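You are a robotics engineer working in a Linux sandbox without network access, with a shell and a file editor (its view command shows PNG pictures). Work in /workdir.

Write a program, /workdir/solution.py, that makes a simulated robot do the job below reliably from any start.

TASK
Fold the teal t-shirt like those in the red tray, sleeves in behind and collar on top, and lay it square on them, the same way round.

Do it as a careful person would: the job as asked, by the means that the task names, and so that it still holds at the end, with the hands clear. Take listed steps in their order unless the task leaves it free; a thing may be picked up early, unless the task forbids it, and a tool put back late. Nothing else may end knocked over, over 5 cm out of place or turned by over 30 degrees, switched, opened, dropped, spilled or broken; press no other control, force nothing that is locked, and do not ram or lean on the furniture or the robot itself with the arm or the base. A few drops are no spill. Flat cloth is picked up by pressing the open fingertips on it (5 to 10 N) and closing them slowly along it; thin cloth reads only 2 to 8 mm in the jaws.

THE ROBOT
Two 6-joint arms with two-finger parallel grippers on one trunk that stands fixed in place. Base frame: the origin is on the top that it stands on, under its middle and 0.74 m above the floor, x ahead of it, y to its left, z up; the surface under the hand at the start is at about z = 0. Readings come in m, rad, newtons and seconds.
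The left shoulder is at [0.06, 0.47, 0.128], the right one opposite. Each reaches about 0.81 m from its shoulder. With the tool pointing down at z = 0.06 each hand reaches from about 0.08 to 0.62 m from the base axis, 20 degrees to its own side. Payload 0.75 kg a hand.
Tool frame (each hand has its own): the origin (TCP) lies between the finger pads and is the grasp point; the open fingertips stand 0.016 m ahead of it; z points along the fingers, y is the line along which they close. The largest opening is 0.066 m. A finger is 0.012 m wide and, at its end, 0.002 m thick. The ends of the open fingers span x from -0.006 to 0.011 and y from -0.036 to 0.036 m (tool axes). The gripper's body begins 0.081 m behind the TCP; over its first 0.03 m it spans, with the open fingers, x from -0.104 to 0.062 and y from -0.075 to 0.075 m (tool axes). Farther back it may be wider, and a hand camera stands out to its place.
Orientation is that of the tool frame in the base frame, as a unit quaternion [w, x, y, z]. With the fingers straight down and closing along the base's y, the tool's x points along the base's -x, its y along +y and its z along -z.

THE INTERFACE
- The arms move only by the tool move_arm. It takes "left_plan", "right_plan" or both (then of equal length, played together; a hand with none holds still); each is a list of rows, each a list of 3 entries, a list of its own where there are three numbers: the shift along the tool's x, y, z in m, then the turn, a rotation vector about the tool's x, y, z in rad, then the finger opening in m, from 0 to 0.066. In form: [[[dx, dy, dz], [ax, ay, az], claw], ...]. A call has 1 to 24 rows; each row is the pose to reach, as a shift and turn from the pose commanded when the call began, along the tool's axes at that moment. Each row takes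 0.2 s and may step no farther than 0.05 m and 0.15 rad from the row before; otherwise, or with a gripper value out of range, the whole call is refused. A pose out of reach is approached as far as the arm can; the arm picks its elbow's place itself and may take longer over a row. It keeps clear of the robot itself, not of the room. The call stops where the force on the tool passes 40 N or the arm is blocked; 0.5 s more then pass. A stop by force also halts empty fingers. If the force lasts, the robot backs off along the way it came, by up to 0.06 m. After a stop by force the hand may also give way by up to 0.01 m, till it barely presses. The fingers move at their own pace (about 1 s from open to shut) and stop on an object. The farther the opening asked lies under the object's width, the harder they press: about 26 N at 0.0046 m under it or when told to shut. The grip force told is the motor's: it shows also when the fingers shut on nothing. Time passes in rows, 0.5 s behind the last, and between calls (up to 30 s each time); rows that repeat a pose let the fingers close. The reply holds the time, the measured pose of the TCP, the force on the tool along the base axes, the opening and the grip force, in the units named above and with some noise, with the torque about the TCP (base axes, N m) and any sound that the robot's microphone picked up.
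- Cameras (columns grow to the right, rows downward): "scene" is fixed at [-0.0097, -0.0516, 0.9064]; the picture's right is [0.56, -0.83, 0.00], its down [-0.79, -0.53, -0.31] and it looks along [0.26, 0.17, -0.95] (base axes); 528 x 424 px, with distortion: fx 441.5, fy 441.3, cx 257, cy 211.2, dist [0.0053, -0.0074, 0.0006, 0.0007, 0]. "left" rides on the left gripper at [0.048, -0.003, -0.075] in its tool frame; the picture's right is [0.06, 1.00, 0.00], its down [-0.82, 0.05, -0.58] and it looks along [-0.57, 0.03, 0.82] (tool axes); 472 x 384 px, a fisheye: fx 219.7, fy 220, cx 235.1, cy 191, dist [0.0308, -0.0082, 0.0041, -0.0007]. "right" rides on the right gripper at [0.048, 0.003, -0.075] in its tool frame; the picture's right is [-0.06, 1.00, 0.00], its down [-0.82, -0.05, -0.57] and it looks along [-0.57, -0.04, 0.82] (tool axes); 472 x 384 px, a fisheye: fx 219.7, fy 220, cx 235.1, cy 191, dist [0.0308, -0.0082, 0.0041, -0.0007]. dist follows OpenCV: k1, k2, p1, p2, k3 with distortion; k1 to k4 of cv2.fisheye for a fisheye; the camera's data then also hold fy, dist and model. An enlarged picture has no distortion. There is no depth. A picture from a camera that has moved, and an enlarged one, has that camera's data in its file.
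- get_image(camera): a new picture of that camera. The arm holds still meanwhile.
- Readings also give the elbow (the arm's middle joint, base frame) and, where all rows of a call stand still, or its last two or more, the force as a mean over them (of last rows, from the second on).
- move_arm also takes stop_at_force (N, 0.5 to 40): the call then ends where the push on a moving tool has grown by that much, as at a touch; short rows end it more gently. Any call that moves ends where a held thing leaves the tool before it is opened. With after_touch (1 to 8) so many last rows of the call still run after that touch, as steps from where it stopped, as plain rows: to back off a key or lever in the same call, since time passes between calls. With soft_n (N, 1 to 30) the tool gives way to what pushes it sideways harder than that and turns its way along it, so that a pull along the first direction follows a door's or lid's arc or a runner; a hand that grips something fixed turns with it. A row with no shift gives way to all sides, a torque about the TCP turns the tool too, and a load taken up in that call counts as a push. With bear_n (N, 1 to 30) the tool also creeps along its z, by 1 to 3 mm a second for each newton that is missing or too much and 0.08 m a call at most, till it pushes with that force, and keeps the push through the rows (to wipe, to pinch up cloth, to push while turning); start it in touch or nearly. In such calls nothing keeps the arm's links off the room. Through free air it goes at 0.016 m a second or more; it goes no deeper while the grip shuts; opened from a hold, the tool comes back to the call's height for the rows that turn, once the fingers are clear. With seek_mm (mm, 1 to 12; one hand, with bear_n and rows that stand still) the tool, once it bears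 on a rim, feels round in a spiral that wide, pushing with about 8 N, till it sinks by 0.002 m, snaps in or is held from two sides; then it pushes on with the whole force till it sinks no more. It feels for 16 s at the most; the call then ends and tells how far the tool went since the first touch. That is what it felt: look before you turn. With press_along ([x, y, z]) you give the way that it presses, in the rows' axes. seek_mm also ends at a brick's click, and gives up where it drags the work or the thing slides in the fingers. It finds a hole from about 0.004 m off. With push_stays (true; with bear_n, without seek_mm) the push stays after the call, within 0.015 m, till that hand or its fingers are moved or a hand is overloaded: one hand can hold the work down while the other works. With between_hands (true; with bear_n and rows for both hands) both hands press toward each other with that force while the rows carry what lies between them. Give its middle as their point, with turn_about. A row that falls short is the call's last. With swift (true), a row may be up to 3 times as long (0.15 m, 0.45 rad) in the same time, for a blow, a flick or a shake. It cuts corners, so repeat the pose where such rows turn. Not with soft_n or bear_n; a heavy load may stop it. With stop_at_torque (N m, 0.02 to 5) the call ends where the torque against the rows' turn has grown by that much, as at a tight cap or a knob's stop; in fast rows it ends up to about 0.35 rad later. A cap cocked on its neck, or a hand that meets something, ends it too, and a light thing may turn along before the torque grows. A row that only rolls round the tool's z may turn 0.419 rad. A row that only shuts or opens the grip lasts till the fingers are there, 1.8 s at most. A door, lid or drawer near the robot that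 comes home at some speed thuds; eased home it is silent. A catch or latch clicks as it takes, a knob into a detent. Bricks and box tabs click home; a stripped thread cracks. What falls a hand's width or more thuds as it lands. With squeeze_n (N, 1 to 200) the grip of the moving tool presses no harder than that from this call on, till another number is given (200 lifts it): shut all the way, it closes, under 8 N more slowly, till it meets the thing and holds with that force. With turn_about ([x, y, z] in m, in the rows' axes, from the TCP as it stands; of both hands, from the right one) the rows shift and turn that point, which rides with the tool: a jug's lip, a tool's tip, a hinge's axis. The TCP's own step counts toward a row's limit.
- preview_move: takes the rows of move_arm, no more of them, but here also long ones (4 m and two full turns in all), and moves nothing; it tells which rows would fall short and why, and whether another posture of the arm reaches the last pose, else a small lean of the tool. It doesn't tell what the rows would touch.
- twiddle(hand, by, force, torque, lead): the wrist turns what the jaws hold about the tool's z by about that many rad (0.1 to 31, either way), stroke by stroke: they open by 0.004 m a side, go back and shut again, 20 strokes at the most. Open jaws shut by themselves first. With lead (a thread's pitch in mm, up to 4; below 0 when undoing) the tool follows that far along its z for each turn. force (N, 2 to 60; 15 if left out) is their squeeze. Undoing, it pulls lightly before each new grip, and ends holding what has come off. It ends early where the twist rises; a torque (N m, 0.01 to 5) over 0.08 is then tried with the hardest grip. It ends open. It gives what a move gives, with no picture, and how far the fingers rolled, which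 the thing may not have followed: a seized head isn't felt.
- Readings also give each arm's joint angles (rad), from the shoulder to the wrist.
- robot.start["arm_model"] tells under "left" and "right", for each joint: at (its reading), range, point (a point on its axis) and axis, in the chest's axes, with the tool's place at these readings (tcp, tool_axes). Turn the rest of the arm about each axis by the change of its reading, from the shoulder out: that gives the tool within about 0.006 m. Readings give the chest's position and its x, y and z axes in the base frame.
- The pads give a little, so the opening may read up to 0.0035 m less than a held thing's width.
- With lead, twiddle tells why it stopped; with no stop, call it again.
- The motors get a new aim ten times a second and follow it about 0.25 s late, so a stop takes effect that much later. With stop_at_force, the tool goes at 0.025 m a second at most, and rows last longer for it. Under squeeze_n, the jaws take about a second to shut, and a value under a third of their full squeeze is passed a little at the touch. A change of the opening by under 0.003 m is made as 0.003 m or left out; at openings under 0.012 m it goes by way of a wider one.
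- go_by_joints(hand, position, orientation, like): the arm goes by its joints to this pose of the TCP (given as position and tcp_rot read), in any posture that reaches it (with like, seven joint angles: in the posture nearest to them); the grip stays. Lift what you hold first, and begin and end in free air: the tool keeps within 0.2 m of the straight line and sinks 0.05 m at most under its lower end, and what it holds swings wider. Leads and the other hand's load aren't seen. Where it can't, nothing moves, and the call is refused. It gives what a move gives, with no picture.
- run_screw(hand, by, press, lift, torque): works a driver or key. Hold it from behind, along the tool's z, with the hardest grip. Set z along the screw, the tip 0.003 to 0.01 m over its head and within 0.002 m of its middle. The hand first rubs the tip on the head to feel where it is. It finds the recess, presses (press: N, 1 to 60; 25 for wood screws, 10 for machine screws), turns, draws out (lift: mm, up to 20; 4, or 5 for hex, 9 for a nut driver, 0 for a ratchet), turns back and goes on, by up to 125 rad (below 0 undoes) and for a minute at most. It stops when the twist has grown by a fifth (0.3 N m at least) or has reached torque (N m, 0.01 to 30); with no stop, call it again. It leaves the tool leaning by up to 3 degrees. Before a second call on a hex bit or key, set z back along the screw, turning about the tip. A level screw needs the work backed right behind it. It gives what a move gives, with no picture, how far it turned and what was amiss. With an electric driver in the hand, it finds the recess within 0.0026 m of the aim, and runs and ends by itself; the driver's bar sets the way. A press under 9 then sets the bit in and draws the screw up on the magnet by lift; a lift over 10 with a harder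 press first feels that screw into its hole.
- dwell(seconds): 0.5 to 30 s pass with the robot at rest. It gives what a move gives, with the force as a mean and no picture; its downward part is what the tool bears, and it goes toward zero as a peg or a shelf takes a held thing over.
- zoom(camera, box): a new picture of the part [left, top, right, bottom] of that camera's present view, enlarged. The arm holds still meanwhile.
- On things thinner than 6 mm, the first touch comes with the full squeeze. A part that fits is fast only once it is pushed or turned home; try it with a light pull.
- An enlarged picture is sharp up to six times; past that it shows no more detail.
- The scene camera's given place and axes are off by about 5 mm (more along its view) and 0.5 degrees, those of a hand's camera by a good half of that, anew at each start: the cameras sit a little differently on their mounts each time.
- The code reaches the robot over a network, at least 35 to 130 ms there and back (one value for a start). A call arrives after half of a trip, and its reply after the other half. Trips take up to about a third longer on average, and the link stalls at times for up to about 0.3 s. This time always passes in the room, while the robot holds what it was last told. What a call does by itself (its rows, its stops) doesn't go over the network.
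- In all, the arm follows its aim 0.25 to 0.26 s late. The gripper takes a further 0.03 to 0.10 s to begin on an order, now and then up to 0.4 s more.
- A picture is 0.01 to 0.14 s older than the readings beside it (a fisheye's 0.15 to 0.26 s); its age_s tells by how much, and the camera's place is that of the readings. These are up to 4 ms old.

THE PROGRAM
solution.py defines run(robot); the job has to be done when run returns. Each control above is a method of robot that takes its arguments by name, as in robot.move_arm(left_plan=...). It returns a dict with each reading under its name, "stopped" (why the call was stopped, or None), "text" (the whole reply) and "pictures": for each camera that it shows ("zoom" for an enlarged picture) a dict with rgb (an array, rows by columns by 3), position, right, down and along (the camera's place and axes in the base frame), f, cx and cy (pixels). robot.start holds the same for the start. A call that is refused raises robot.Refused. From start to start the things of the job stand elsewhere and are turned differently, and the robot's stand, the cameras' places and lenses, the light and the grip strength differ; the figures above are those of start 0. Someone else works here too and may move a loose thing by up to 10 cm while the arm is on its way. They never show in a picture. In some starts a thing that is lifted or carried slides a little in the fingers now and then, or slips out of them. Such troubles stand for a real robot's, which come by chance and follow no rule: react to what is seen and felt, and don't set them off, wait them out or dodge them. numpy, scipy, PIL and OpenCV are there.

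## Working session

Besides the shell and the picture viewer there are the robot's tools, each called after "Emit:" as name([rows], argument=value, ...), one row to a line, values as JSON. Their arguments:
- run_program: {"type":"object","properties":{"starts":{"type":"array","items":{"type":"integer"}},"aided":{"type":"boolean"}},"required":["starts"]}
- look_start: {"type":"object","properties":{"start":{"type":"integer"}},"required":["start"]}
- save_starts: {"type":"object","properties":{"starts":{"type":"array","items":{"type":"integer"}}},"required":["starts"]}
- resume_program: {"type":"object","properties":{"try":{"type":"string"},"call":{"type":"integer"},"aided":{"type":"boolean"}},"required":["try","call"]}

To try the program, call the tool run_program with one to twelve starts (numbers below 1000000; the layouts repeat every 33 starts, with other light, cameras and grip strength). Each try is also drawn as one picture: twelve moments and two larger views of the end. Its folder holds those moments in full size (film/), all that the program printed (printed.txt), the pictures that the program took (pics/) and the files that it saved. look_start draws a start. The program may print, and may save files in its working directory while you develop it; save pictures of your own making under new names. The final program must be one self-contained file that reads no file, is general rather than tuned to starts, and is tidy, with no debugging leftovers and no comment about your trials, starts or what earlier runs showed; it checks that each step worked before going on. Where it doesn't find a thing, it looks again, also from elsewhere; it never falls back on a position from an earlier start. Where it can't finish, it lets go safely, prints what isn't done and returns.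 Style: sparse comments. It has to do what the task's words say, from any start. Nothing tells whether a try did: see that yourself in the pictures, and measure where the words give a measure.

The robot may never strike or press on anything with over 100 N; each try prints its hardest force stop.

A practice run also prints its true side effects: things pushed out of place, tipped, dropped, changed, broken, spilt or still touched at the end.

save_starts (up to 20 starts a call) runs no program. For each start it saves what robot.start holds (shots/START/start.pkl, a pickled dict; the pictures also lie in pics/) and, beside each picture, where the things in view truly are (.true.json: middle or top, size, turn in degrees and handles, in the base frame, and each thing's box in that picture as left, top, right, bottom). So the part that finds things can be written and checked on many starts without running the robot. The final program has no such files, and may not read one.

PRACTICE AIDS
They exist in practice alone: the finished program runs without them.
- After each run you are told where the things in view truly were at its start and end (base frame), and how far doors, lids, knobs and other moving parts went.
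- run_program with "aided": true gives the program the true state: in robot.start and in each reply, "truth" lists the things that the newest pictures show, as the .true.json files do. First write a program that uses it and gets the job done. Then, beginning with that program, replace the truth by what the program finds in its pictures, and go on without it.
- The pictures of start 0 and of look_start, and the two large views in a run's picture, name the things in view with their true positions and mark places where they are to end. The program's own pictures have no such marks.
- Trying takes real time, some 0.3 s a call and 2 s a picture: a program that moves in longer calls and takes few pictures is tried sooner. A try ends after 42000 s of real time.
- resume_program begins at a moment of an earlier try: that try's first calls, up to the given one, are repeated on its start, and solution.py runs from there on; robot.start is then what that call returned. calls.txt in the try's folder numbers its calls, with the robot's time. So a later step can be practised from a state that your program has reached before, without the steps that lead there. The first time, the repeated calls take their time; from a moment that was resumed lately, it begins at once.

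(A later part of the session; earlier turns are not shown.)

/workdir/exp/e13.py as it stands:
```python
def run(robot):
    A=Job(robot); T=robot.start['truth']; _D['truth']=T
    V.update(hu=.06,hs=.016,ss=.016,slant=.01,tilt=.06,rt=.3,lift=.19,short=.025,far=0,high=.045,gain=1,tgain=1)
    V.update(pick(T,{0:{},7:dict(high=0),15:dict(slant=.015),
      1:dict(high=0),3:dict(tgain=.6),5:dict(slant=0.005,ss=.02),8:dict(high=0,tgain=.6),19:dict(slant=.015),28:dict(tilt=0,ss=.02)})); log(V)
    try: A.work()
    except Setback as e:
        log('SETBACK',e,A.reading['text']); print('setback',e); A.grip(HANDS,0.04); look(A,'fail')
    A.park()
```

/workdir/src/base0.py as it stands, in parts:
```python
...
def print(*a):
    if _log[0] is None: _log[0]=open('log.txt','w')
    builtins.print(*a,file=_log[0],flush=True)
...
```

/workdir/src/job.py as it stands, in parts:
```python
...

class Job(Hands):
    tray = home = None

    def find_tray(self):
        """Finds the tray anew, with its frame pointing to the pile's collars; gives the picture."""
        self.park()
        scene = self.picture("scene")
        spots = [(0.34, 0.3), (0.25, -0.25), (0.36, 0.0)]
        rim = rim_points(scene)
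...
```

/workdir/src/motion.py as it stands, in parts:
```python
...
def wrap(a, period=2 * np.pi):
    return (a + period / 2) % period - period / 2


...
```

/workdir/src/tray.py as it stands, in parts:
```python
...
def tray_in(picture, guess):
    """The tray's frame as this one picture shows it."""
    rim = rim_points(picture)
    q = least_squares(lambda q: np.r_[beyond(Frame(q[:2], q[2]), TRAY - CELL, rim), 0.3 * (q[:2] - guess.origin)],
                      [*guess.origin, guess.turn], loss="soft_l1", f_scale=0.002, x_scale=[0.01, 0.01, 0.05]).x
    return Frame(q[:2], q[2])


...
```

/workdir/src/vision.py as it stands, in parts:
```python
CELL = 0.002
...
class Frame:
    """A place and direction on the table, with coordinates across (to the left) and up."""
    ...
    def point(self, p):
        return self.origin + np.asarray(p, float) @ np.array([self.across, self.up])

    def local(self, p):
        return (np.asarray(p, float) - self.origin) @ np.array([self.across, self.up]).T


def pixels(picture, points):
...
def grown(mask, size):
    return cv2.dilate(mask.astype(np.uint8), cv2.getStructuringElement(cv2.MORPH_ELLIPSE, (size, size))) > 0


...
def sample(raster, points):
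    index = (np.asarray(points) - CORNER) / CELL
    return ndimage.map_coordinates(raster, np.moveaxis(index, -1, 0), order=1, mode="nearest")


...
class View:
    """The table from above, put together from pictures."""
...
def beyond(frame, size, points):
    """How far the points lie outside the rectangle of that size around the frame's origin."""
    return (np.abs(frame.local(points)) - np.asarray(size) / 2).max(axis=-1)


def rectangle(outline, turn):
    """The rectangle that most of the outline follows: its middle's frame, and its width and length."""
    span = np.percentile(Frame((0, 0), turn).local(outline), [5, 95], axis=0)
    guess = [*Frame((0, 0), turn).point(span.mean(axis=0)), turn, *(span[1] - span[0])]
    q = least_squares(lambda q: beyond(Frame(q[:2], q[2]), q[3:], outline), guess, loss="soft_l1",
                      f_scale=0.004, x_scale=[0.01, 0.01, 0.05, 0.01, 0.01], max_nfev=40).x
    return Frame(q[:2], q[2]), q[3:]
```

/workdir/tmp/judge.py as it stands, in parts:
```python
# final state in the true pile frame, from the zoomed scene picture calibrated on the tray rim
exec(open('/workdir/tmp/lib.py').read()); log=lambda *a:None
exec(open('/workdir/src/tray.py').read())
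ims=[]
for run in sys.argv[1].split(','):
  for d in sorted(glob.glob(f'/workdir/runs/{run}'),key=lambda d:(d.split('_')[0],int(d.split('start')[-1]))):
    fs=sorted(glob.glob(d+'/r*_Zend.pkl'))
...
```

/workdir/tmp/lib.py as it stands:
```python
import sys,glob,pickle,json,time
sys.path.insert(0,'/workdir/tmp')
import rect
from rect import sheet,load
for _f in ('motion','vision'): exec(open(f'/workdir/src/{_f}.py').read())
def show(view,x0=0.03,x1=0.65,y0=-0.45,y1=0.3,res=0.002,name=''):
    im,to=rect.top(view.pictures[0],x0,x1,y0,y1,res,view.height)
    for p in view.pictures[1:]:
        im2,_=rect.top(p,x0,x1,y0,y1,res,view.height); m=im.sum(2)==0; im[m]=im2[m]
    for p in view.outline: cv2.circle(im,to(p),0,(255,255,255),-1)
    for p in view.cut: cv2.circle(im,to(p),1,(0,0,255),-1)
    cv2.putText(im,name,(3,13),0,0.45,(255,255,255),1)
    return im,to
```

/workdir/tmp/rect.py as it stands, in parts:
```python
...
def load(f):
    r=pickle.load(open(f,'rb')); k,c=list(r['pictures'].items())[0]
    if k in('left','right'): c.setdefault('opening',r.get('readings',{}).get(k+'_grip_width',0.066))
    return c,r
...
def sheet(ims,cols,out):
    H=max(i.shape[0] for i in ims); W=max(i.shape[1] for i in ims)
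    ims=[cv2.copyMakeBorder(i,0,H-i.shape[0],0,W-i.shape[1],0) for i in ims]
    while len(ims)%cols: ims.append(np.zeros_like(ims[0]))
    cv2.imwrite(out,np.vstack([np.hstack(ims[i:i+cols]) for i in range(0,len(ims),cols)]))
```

View /workdir/tmp/v.png

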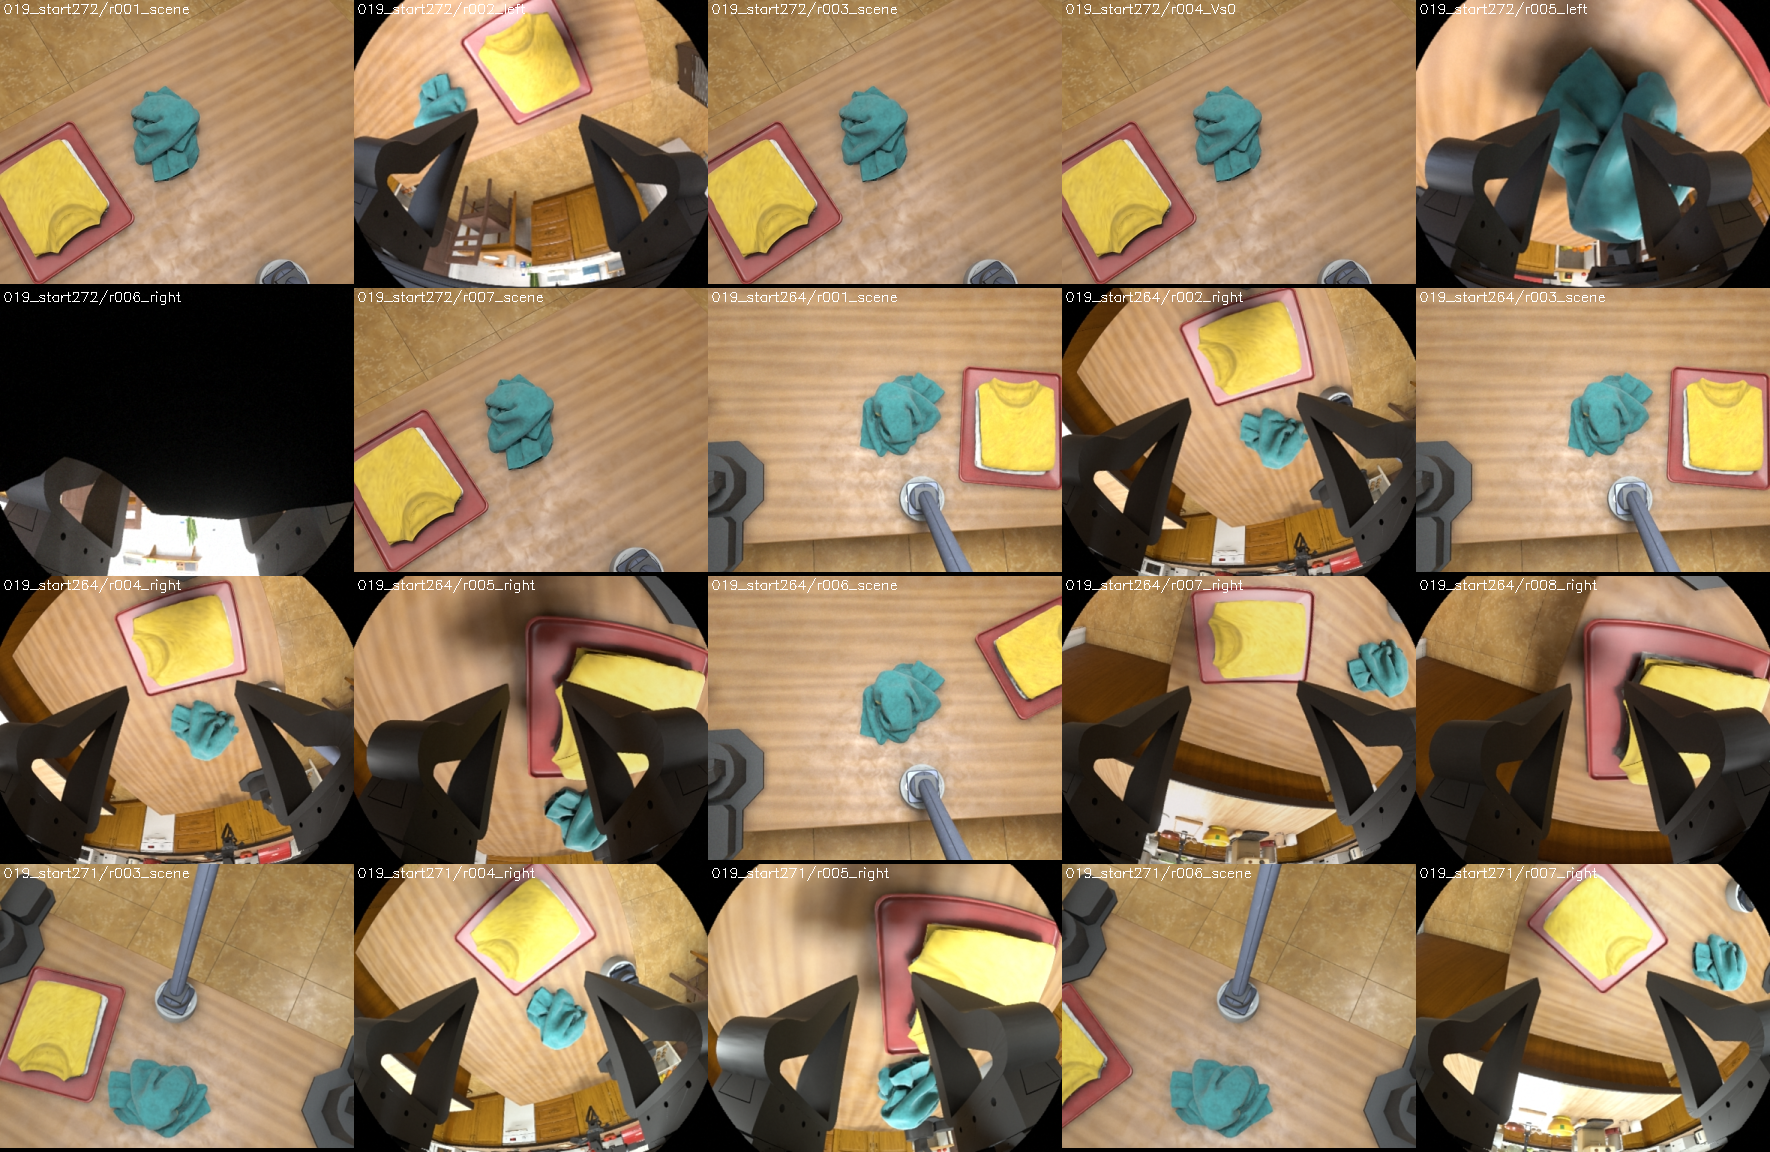

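```bash
cd /workdir && cat > tmp/t_steer.py <<'E'
exec(open('/workdir/tmp/lib.py').read()); log=lambda *a:None
exec(open('/workdir/src/tray.py').read())
src=open('/workdir/src/job.py').read(); exec(src[:src.index('class Job')])
def stray(view, pile, width):
    points = pile.local(view.outline)
    sure = ndimage.distance_transform_edt(view.sign != 0) * CELL
    points = points[(sample(sure, view.outline) > 0.007) & (np.abs(points[:, 1] - 0.03) < 0.065) & (np.abs(points[:, 0]) > 0.05)]
    found = least_squares(lambda q: np.r_[np.abs(points[:, 0] - q[0] - q[1] * points[:, 1]) - width / 2, 0.5 * q[0], 0.05 * q[1]],
                          [0.0, 0.0], loss="soft_l1", f_scale=0.003, x_scale=[0.01, 0.1])
    return found.x, points
ims=[]
for d in sorted(glob.glob('/workdir/runs/'+sys.argv[1])):
    b=glob.glob(f'{d}/r*_Vbundle.pkl')
    if not b: continue
    c,r=load(b[0]); v=View(c,.012); fr,(w,l)=rectangle(v.outline,0); tr=[t for t in r['truth'] if 'tray' in t['name']][0]
    pile=tray_in(c,Frame(tr['centre'][:2],np.radians(tr['yaw']+90)))
    ims.append(show(v,x0=.1,x1=.55,y0=-.24,y1=.1,res=.0013,name=d[-3:])[0])
    n=int(b[0].split('/')[-1][1:4])
    for f in [f for f in sorted(glob.glob(f'{d}/r*_scene.pkl')) if int(f.split('/')[-1][1:4])>n][:4]:
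        s=View(load(f)[0],.062); q,pts=stray(s,pile,w); y=pile.origin[1]
        im,to=show(s,x0=.1,x1=.55,y0=y-.17,y1=y+.17,res=.0013,name=f'{1000*q[0]:.0f} {np.degrees(q[1]):.1f}')
        for p in pile.point(pts): cv2.circle(im,to(p),1,(0,255,0),-1)
        cv2.polylines(im,[np.array([to(pile.point(np.array(s)*[.0945,.1145])) for s in([1,1],[1,-1],[-1,-1],[-1,1])])],True,(255,0,255),1); ims.append(im)
sheet(ims,5,'/workdir/tmp/v.png')
E
rm -f tmp/v.png; python3 tmp/t_steer.py '019_*'
```

```text
(no output)
```

View /workdir/tmp/v.png

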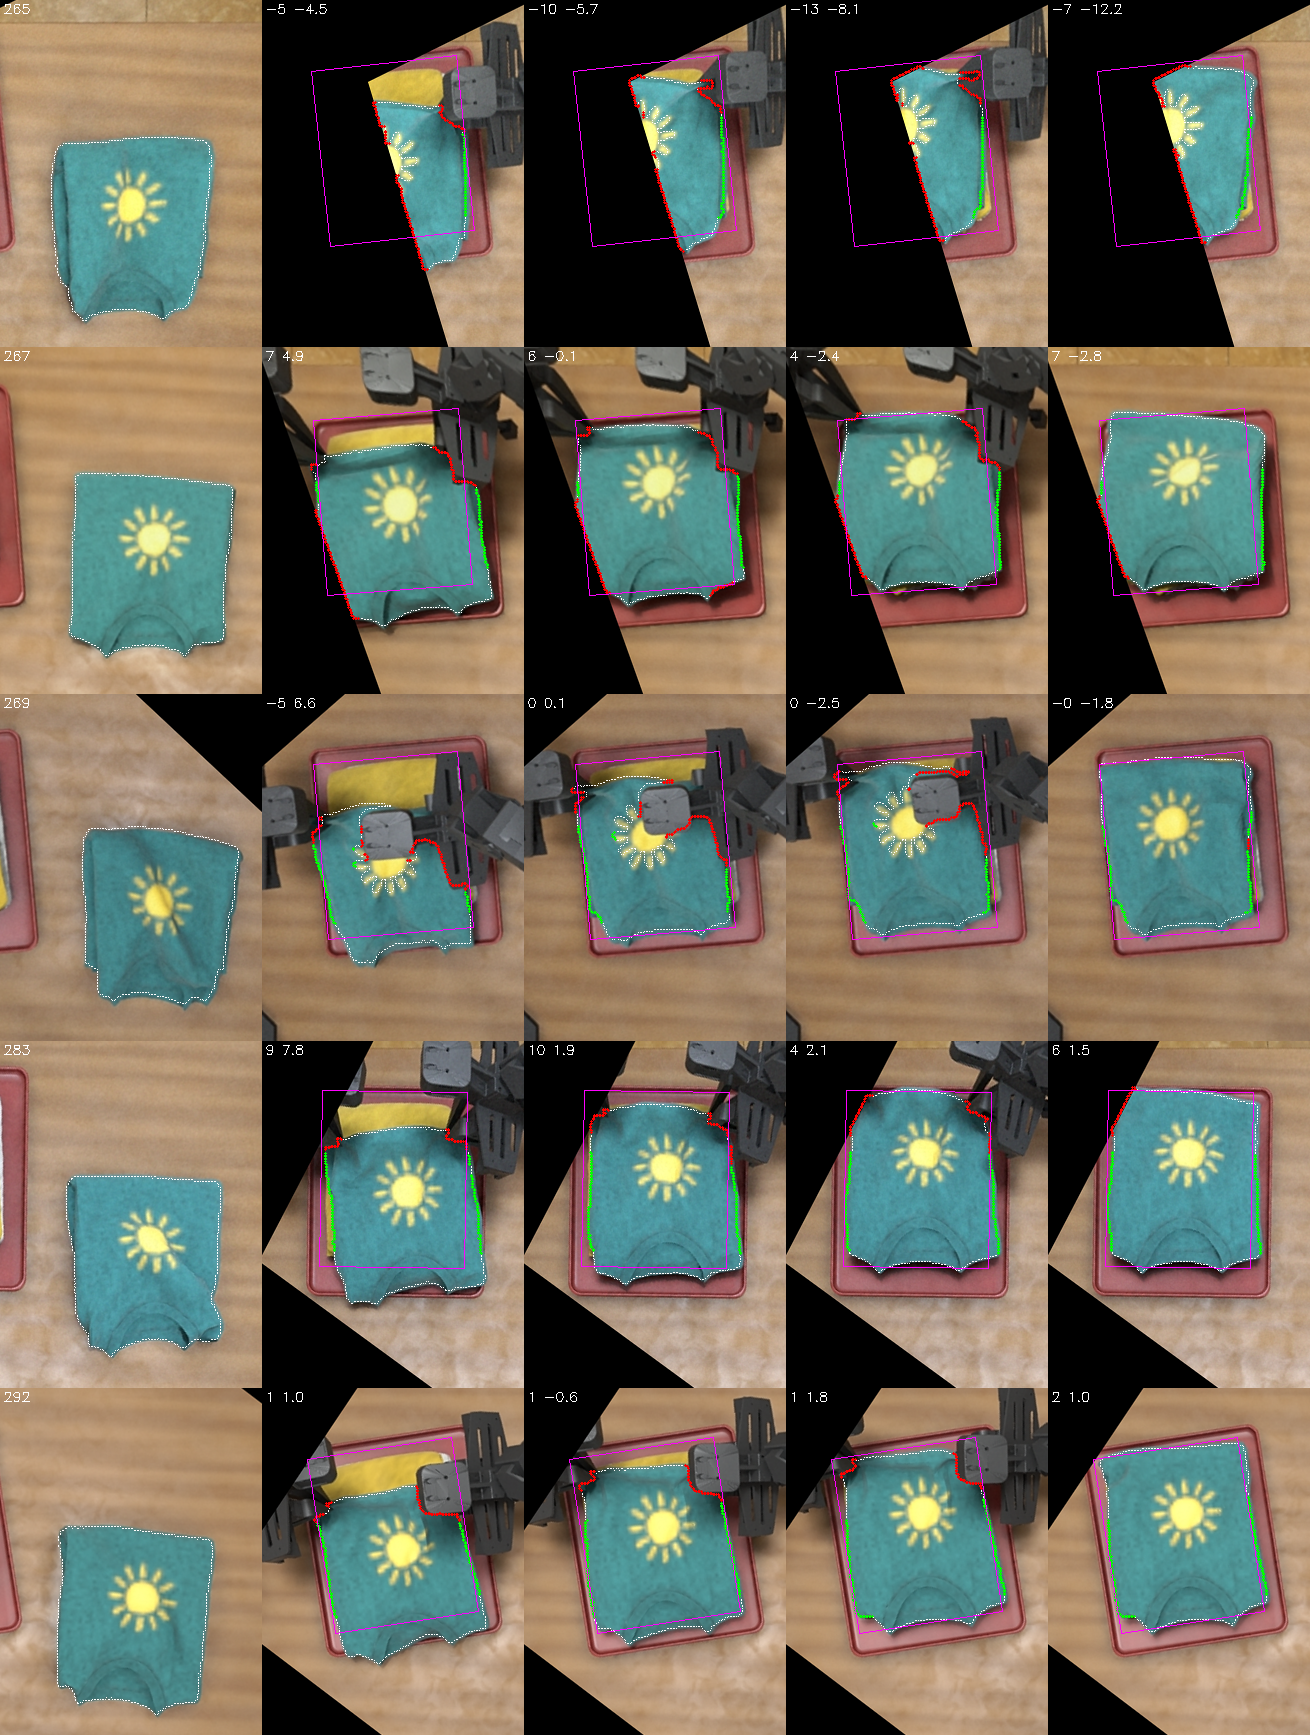

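```bash
cd /workdir && python3 - <<'E'
p='tmp/t_steer.py'; s=open(p).read()
a=s.index('def stray'); b=s.index('ims=[]')
s=s[:a]+'''def follow(old, frame, new, guess):
    points = guess.local(new.outline[sample(grown(new.sign == 0, 9), new.outline) == 0])
    def misses(q):
        return np.r_[sample(old.depth, frame.point(Frame(q[:2], q[2] - np.pi/2*0).local(points[:, ::-1]))), q * [0.5, 0.5, 0.05]]
    q = np.zeros(3)
    for scale in (0.008, 0.003):
        q = least_squares(misses, q, loss="cauchy", f_scale=scale, x_scale=[0.01, 0.01, 0.1], max_nfev=20).x
    return Frame(guess.point(q[1::-1]), guess.turn + q[2]), guess.point(points)
'''+s[b:]
s=s.replace("for f in [f for f in","for lag,f in zip((.053,.018,0,0),[f for f in").replace(">n][:4]:",">n][:4]):")
s=s.replace("q,pts=stray(s,pile,w);","g,pts=follow(v,fr,s,Frame(pile.point((0,lag)),pile.turn+np.pi)); q=[pile.local(g.origin)[0],wrap(g.turn-pile.turn,np.pi),pile.local(g.origin)[1]-lag];")
s=s.replace("{np.degrees(q[1]):.1f}'","{np.degrees(q[1]):.1f} u{1000*q[2]:.0f}'").replace("for p in pile.point(pts): cv2.circle(im,to(p),1,(0,255,0),-1)","for p in g.point(fr.local(v.outline))[::2]: cv2.circle(im,to(p),1,(0,255,0),-1)")
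s=s.replace("sample(grown(new.sign == 0, 9), new.outline) == 0","sample(1.0*grown(new.sign == 0, 9), new.outline) == 0")
open(p,'w').write(s)
E
rm -f tmp/v.png; python3 tmp/t_steer.py '019_*'
```

```text
(no output)
```

View /workdir/tmp/v.png

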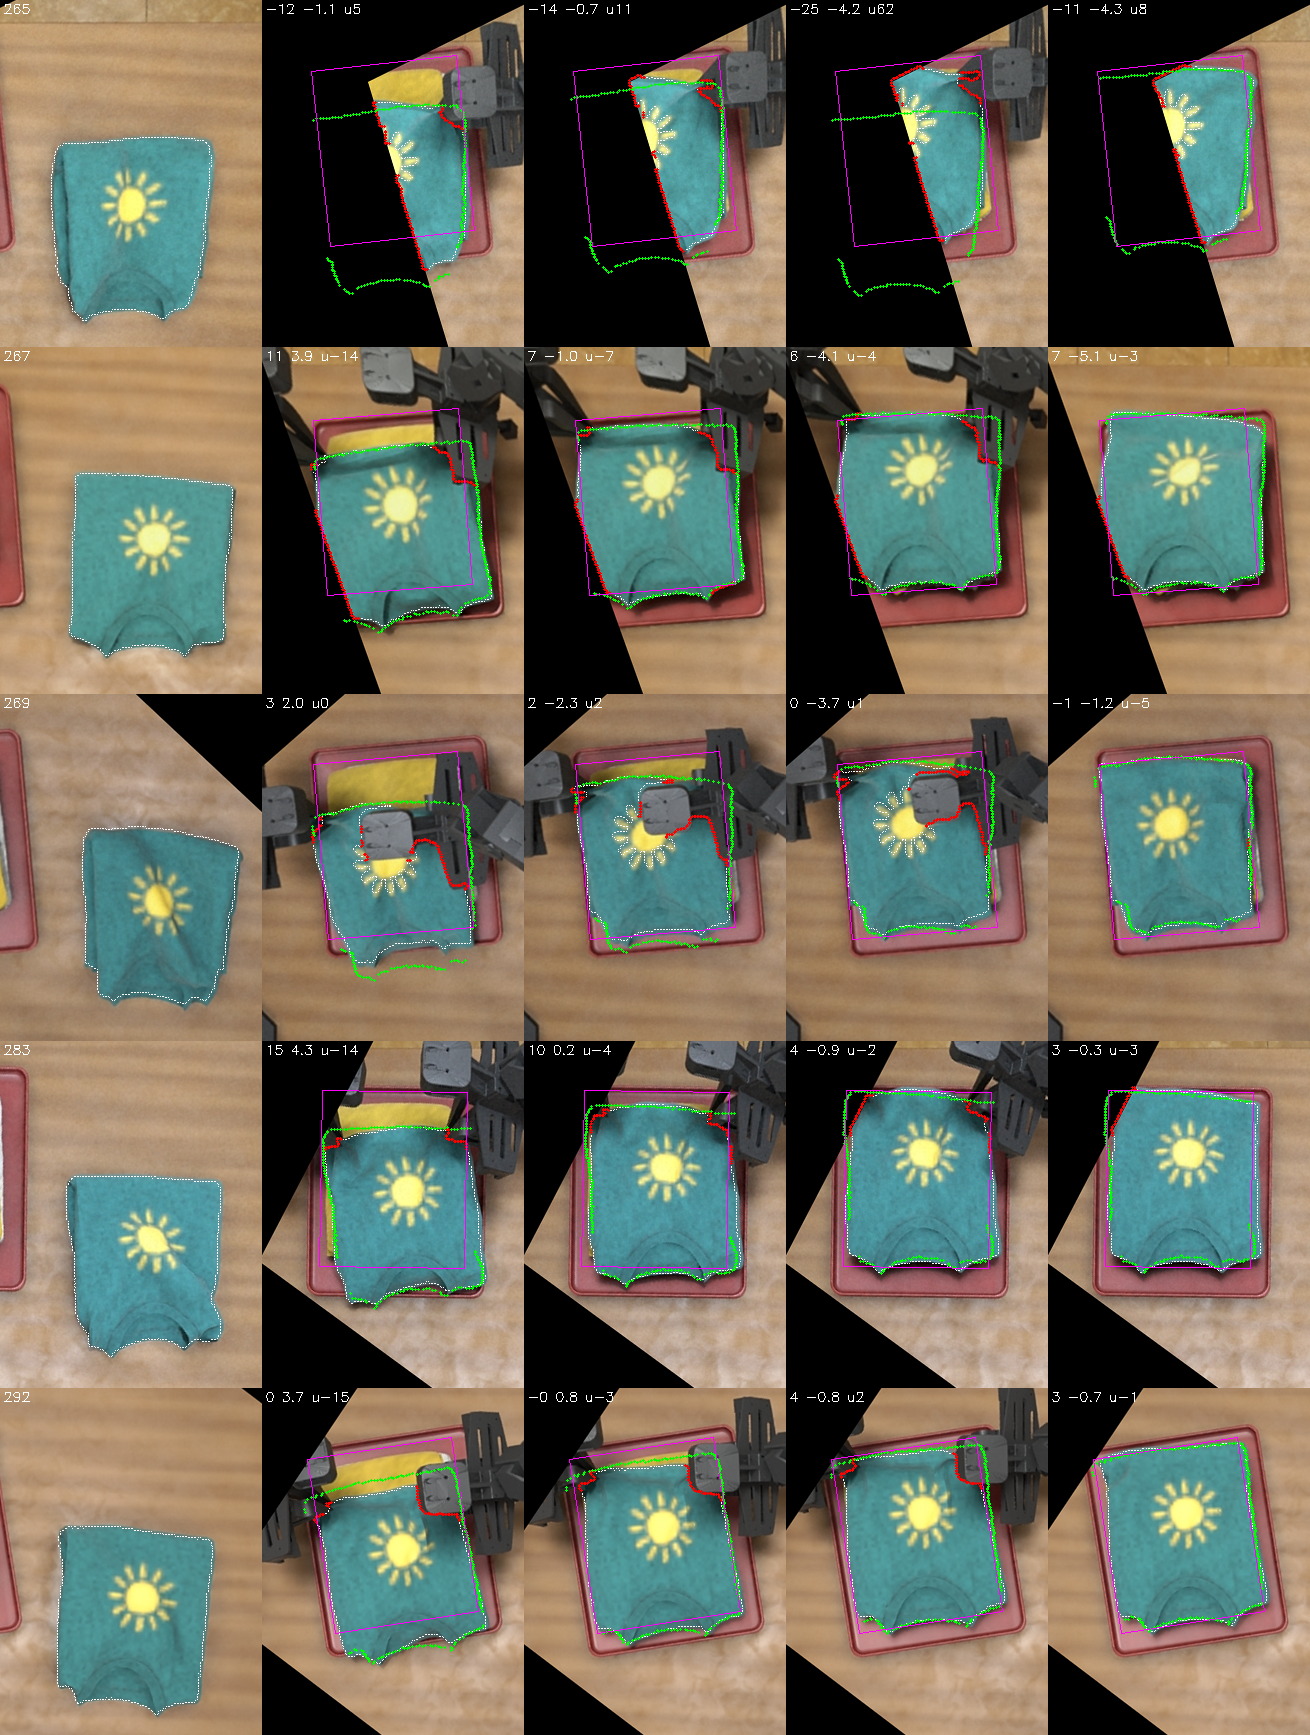

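```bash
cd /workdir && cat > /tmp/t1.py <<'E'
exec(open('/workdir/tmp/lib.py').read())
def vis(c,y):
    g=np.stack(np.meshgrid(np.linspace(.245,.475,20),np.linspace(y-.095,y+.095,20)),-1); u,v=pixels(c,np.dstack([g,np.full((20,20),.06)]))
    return round(float(((u>0)&(u<527)&(v>0)&(v<423)).mean()),2)
print([ (n,vis(pickle.load(open(f'/workdir/shots/{n}/start.pkl','rb'))['pictures']['scene'],-.175 if n in(0,7,15) else .175)) for n in range(33)])
for d in sorted(glob.glob('/workdir/runs/01[6-9]_*')):
    c=load(d+'/r001_scene.pkl')[0]; n=int(d.split('start')[1]); c0=pickle.load(open(f'/workdir/shots/{n%33}/start.pkl','rb'))['pictures']['scene']
    s=f"{d[-12:]} L{n%33} vis {vis(c,.175)} pos {np.round(c['position'],2)} vs {np.round(c0['position'],2)}"
    b=glob.glob(f'{d}/r*_Vfolded.pkl')
    if b:
        v=View(load(b[0])[0],.012); fr,size=rectangle(v.outline,0); o=beyond(fr,size,v.outline); L=fr.local(v.outline); _,(w,l),_=cv2.minAreaRect(v.outline.astype(np.float32))
        s+=f" size {size.round(3)} out {o.max():.3f} side-out {(np.abs(L[:,0])-size[0]/2).max():.3f} in {o.min():.3f} rms {o.std():.4f} box {np.ptp(L,axis=0).round(3)} fill {v.area/w/l:.2f} cut {len(v.cut)}"
    print(s)
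E
python3 /tmp/t1.py
```

```text
[(0, 1.0), (1, 1.0), (2, 1.0), (3, 0.96), (4, 1.0), (5, 1.0), (6, 1.0), (7, 0.96), (8, 0.79), (9, 0.83), (10, 1.0), (11, 0.83), (12, 1.0), (13, 1.0), (14, 1.0), (15, 1.0), (16, 1.0), (17, 1.0), (18, 1.0), (19, 1.0), (20, 1.0), (21, 1.0), (22, 1.0), (23, 1.0), (24, 1.0), (25, 1.0), (26, 1.0), (27, 1.0), (28, 1.0), (29, 1.0), (30, 1.0), (31, 1.0), (32, 1.0)]
016_start167 L2 vis 1.0 pos [0.06 0.17 0.84] vs [0.07 0.01 0.85] size [0.209 0.206] out 0.008 side-out 0.008 in -0.029 rms 0.0067 box [0.225 0.217] fill 0.87 cut 0
016_start171 L6 vis 0.85 pos [0.54 0.09 0.83] vs [0.08 0.11 0.85]
016_start174 L9 vis 1.0 pos [ 0.06 -0.    0.86] vs [0.05 0.13 0.83]
016_start179 L14 vis 1.0 pos [-0.04  0.08  0.81] vs [0.08 0.08 0.85] size [0.184 0.206] out 0.008 side-out 0.005 in -0.009 rms 0.0031 box [0.193 0.217] fill 0.93 cut 0
016_start182 L17 vis 1.0 pos [ 0.04 -0.2   0.83] vs [ 0.1  -0.    0.87] size [0.195 0.214] out 0.016 side-out 0.016 in -0.024 rms 0.0059 box [0.217 0.23 ] fill 0.84 cut 17
016_start194 L29 vis 1.0 pos [0.05 0.22 0.81] vs [ 0.17 -0.04  0.86] size [0.196 0.2  ] out 0.013 side-out 0.008 in -0.011 rms 0.0036 box [0.211 0.215] fill 0.90 cut 0
017_start200 L2 vis 1.0 pos [ 0.   -0.12  0.83] vs [0.07 0.01 0.85]
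017_start204 L6 vis 1.0 pos [0.13 0.03 0.87] vs [0.08 0.11 0.85]
017_start207 L9 vis 1.0 pos [ 0.01 -0.02  0.83] vs [0.05 0.13 0.83] size [0.189 0.225] out 0.043 side-out 0.029 in -0.042 rms 0.0155 box [0.23 0.27] fill 0.68 cut 0
017_start212 L14 vis 1.0 pos [-0.03  0.03  0.82] vs [0.08 0.08 0.85]
017_start215 L17 vis 1.0 pos [ 0.12 -0.06  0.87] vs [ 0.1  -0.    0.87] size [0.198 0.234] out 0.019 side-out 0.005 in -0.052 rms 0.0130 box [0.206 0.255] fill 0.83 cut 0
017_start227 L29 vis 1.0 pos [0.15 0.06 0.86] vs [ 0.17 -0.04  0.86]
018_start233 L2 vis 1.0 pos [ 0.05 -0.03  0.85] vs [0.07 0.01 0.85] size [0.195 0.217] out 0.012 side-out 0.007 in -0.016 rms 0.0045 box [0.207 0.233] fill 0.88 cut 0
018_start237 L6 vis 1.0 pos [0.04 0.08 0.84] vs [0.08 0.11 0.85] size [0.185 0.218] out 0.012 side-out 0.012 in -0.021 rms 0.0071 box [0.206 0.23 ] fill 0.85 cut 0
018_start240 L9 vis 1.0 pos [-0.08 -0.03  0.81] vs [0.05 0.13 0.83] size [0.197 0.231] out 0.010 side-out 0.010 in -0.025 rms 0.0059 box [0.213 0.242] fill 0.87 cut 0
018_start245 L14 vis 1.0 pos [-0.03  0.13  0.83] vs [0.08 0.08 0.85] size [0.19  0.228] out 0.015 side-out 0.003 in -0.009 rms 0.0033 box [0.195 0.246] fill 0.92 cut 0
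018_start248 L17 vis 1.0 pos [-0.07 -0.02  0.83] vs [ 0.1  -0.    0.87] size [0.184 0.236] out 0.013 side-out 0.007 in -0.010 rms 0.0036 box [0.197 0.252] fill 0.89 cut 0
018_start260 L29 vis 1.0 pos [0.16 0.09 0.86] vs [ 0.17 -0.04  0.86] size [0.208 0.221] out 0.015 side-out 0.004 in -0.012 rms 0.0039 box [0.213 0.24 ] fill 0.91 cut 0
019_start264 L0 vis 1.0 pos [-0.01  0.1   0.91] vs [-0.01 -0.05  0.91]
019_start265 L1 vis 0.71 pos [0.13 0.18 0.83] vs [ 0.08 -0.02  0.86] size [0.196 0.223] out 0.011 side-out 0.009 in -0.020 rms 0.0060 box [0.209 0.237] fill 0.87 cut 0
019_start267 L3 vis 1.0 pos [-0.02 -0.15  0.83] vs [ 0.17 -0.1   0.87] size [0.2  0.22] out 0.014 side-out 0.004 in -0.012 rms 0.0034 box [0.206 0.237] fill 0.91 cut 0
019_start269 L5 vis 1.0 pos [ 0.37 -0.1   0.87] vs [0.07 0.08 0.86] size [0.189 0.213] out 0.011 side-out 0.009 in -0.023 rms 0.0059 box [0.204 0.229] fill 0.87 cut 0
019_start271 L7 vis 0.16 pos [0.26 0.12 0.92] vs [ 0.02 -0.13  0.86]
019_start272 L8 vis 1.0 pos [0.12 0.19 0.86] vs [0.47 0.13 0.84]
019_start279 L15 vis 1.0 pos [-0.    0.05  0.95] vs [-0.03 -0.28  1.04]
019_start283 L19 vis 0.99 pos [0.08 0.1  0.83] vs [ 0.15 -0.01  0.86] size [0.189 0.215] out 0.015 side-out 0.007 in -0.016 rms 0.0046 box [0.201 0.233] fill 0.89 cut 0
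019_start292 L28 vis 1.0 pos [0.2  0.07 0.87] vs [0.14 0.06 0.86] size [0.19  0.222] out 0.014 side-out 0.008 in -0.015 rms 0.0035 box [0.202 0.24 ] fill 0.89 cut 0
```

```bash
cd /workdir && wc -l src/*.py exp/common2.py exp/e13.py && cat build.sh
```

```text
  144 src/base0.py
   19 src/dev.py
  155 src/hands.py
  289 src/job.py
  170 src/motion.py
   84 src/tray.py
  233 src/vision.py
   17 exp/common2.py
    9 exp/e13.py
 1120 total
#!/bin/bash
cd /workdir; cat src/motion.py src/dev.py src/vision.py src/tray.py src/hands.py "$@" > solution.py
```

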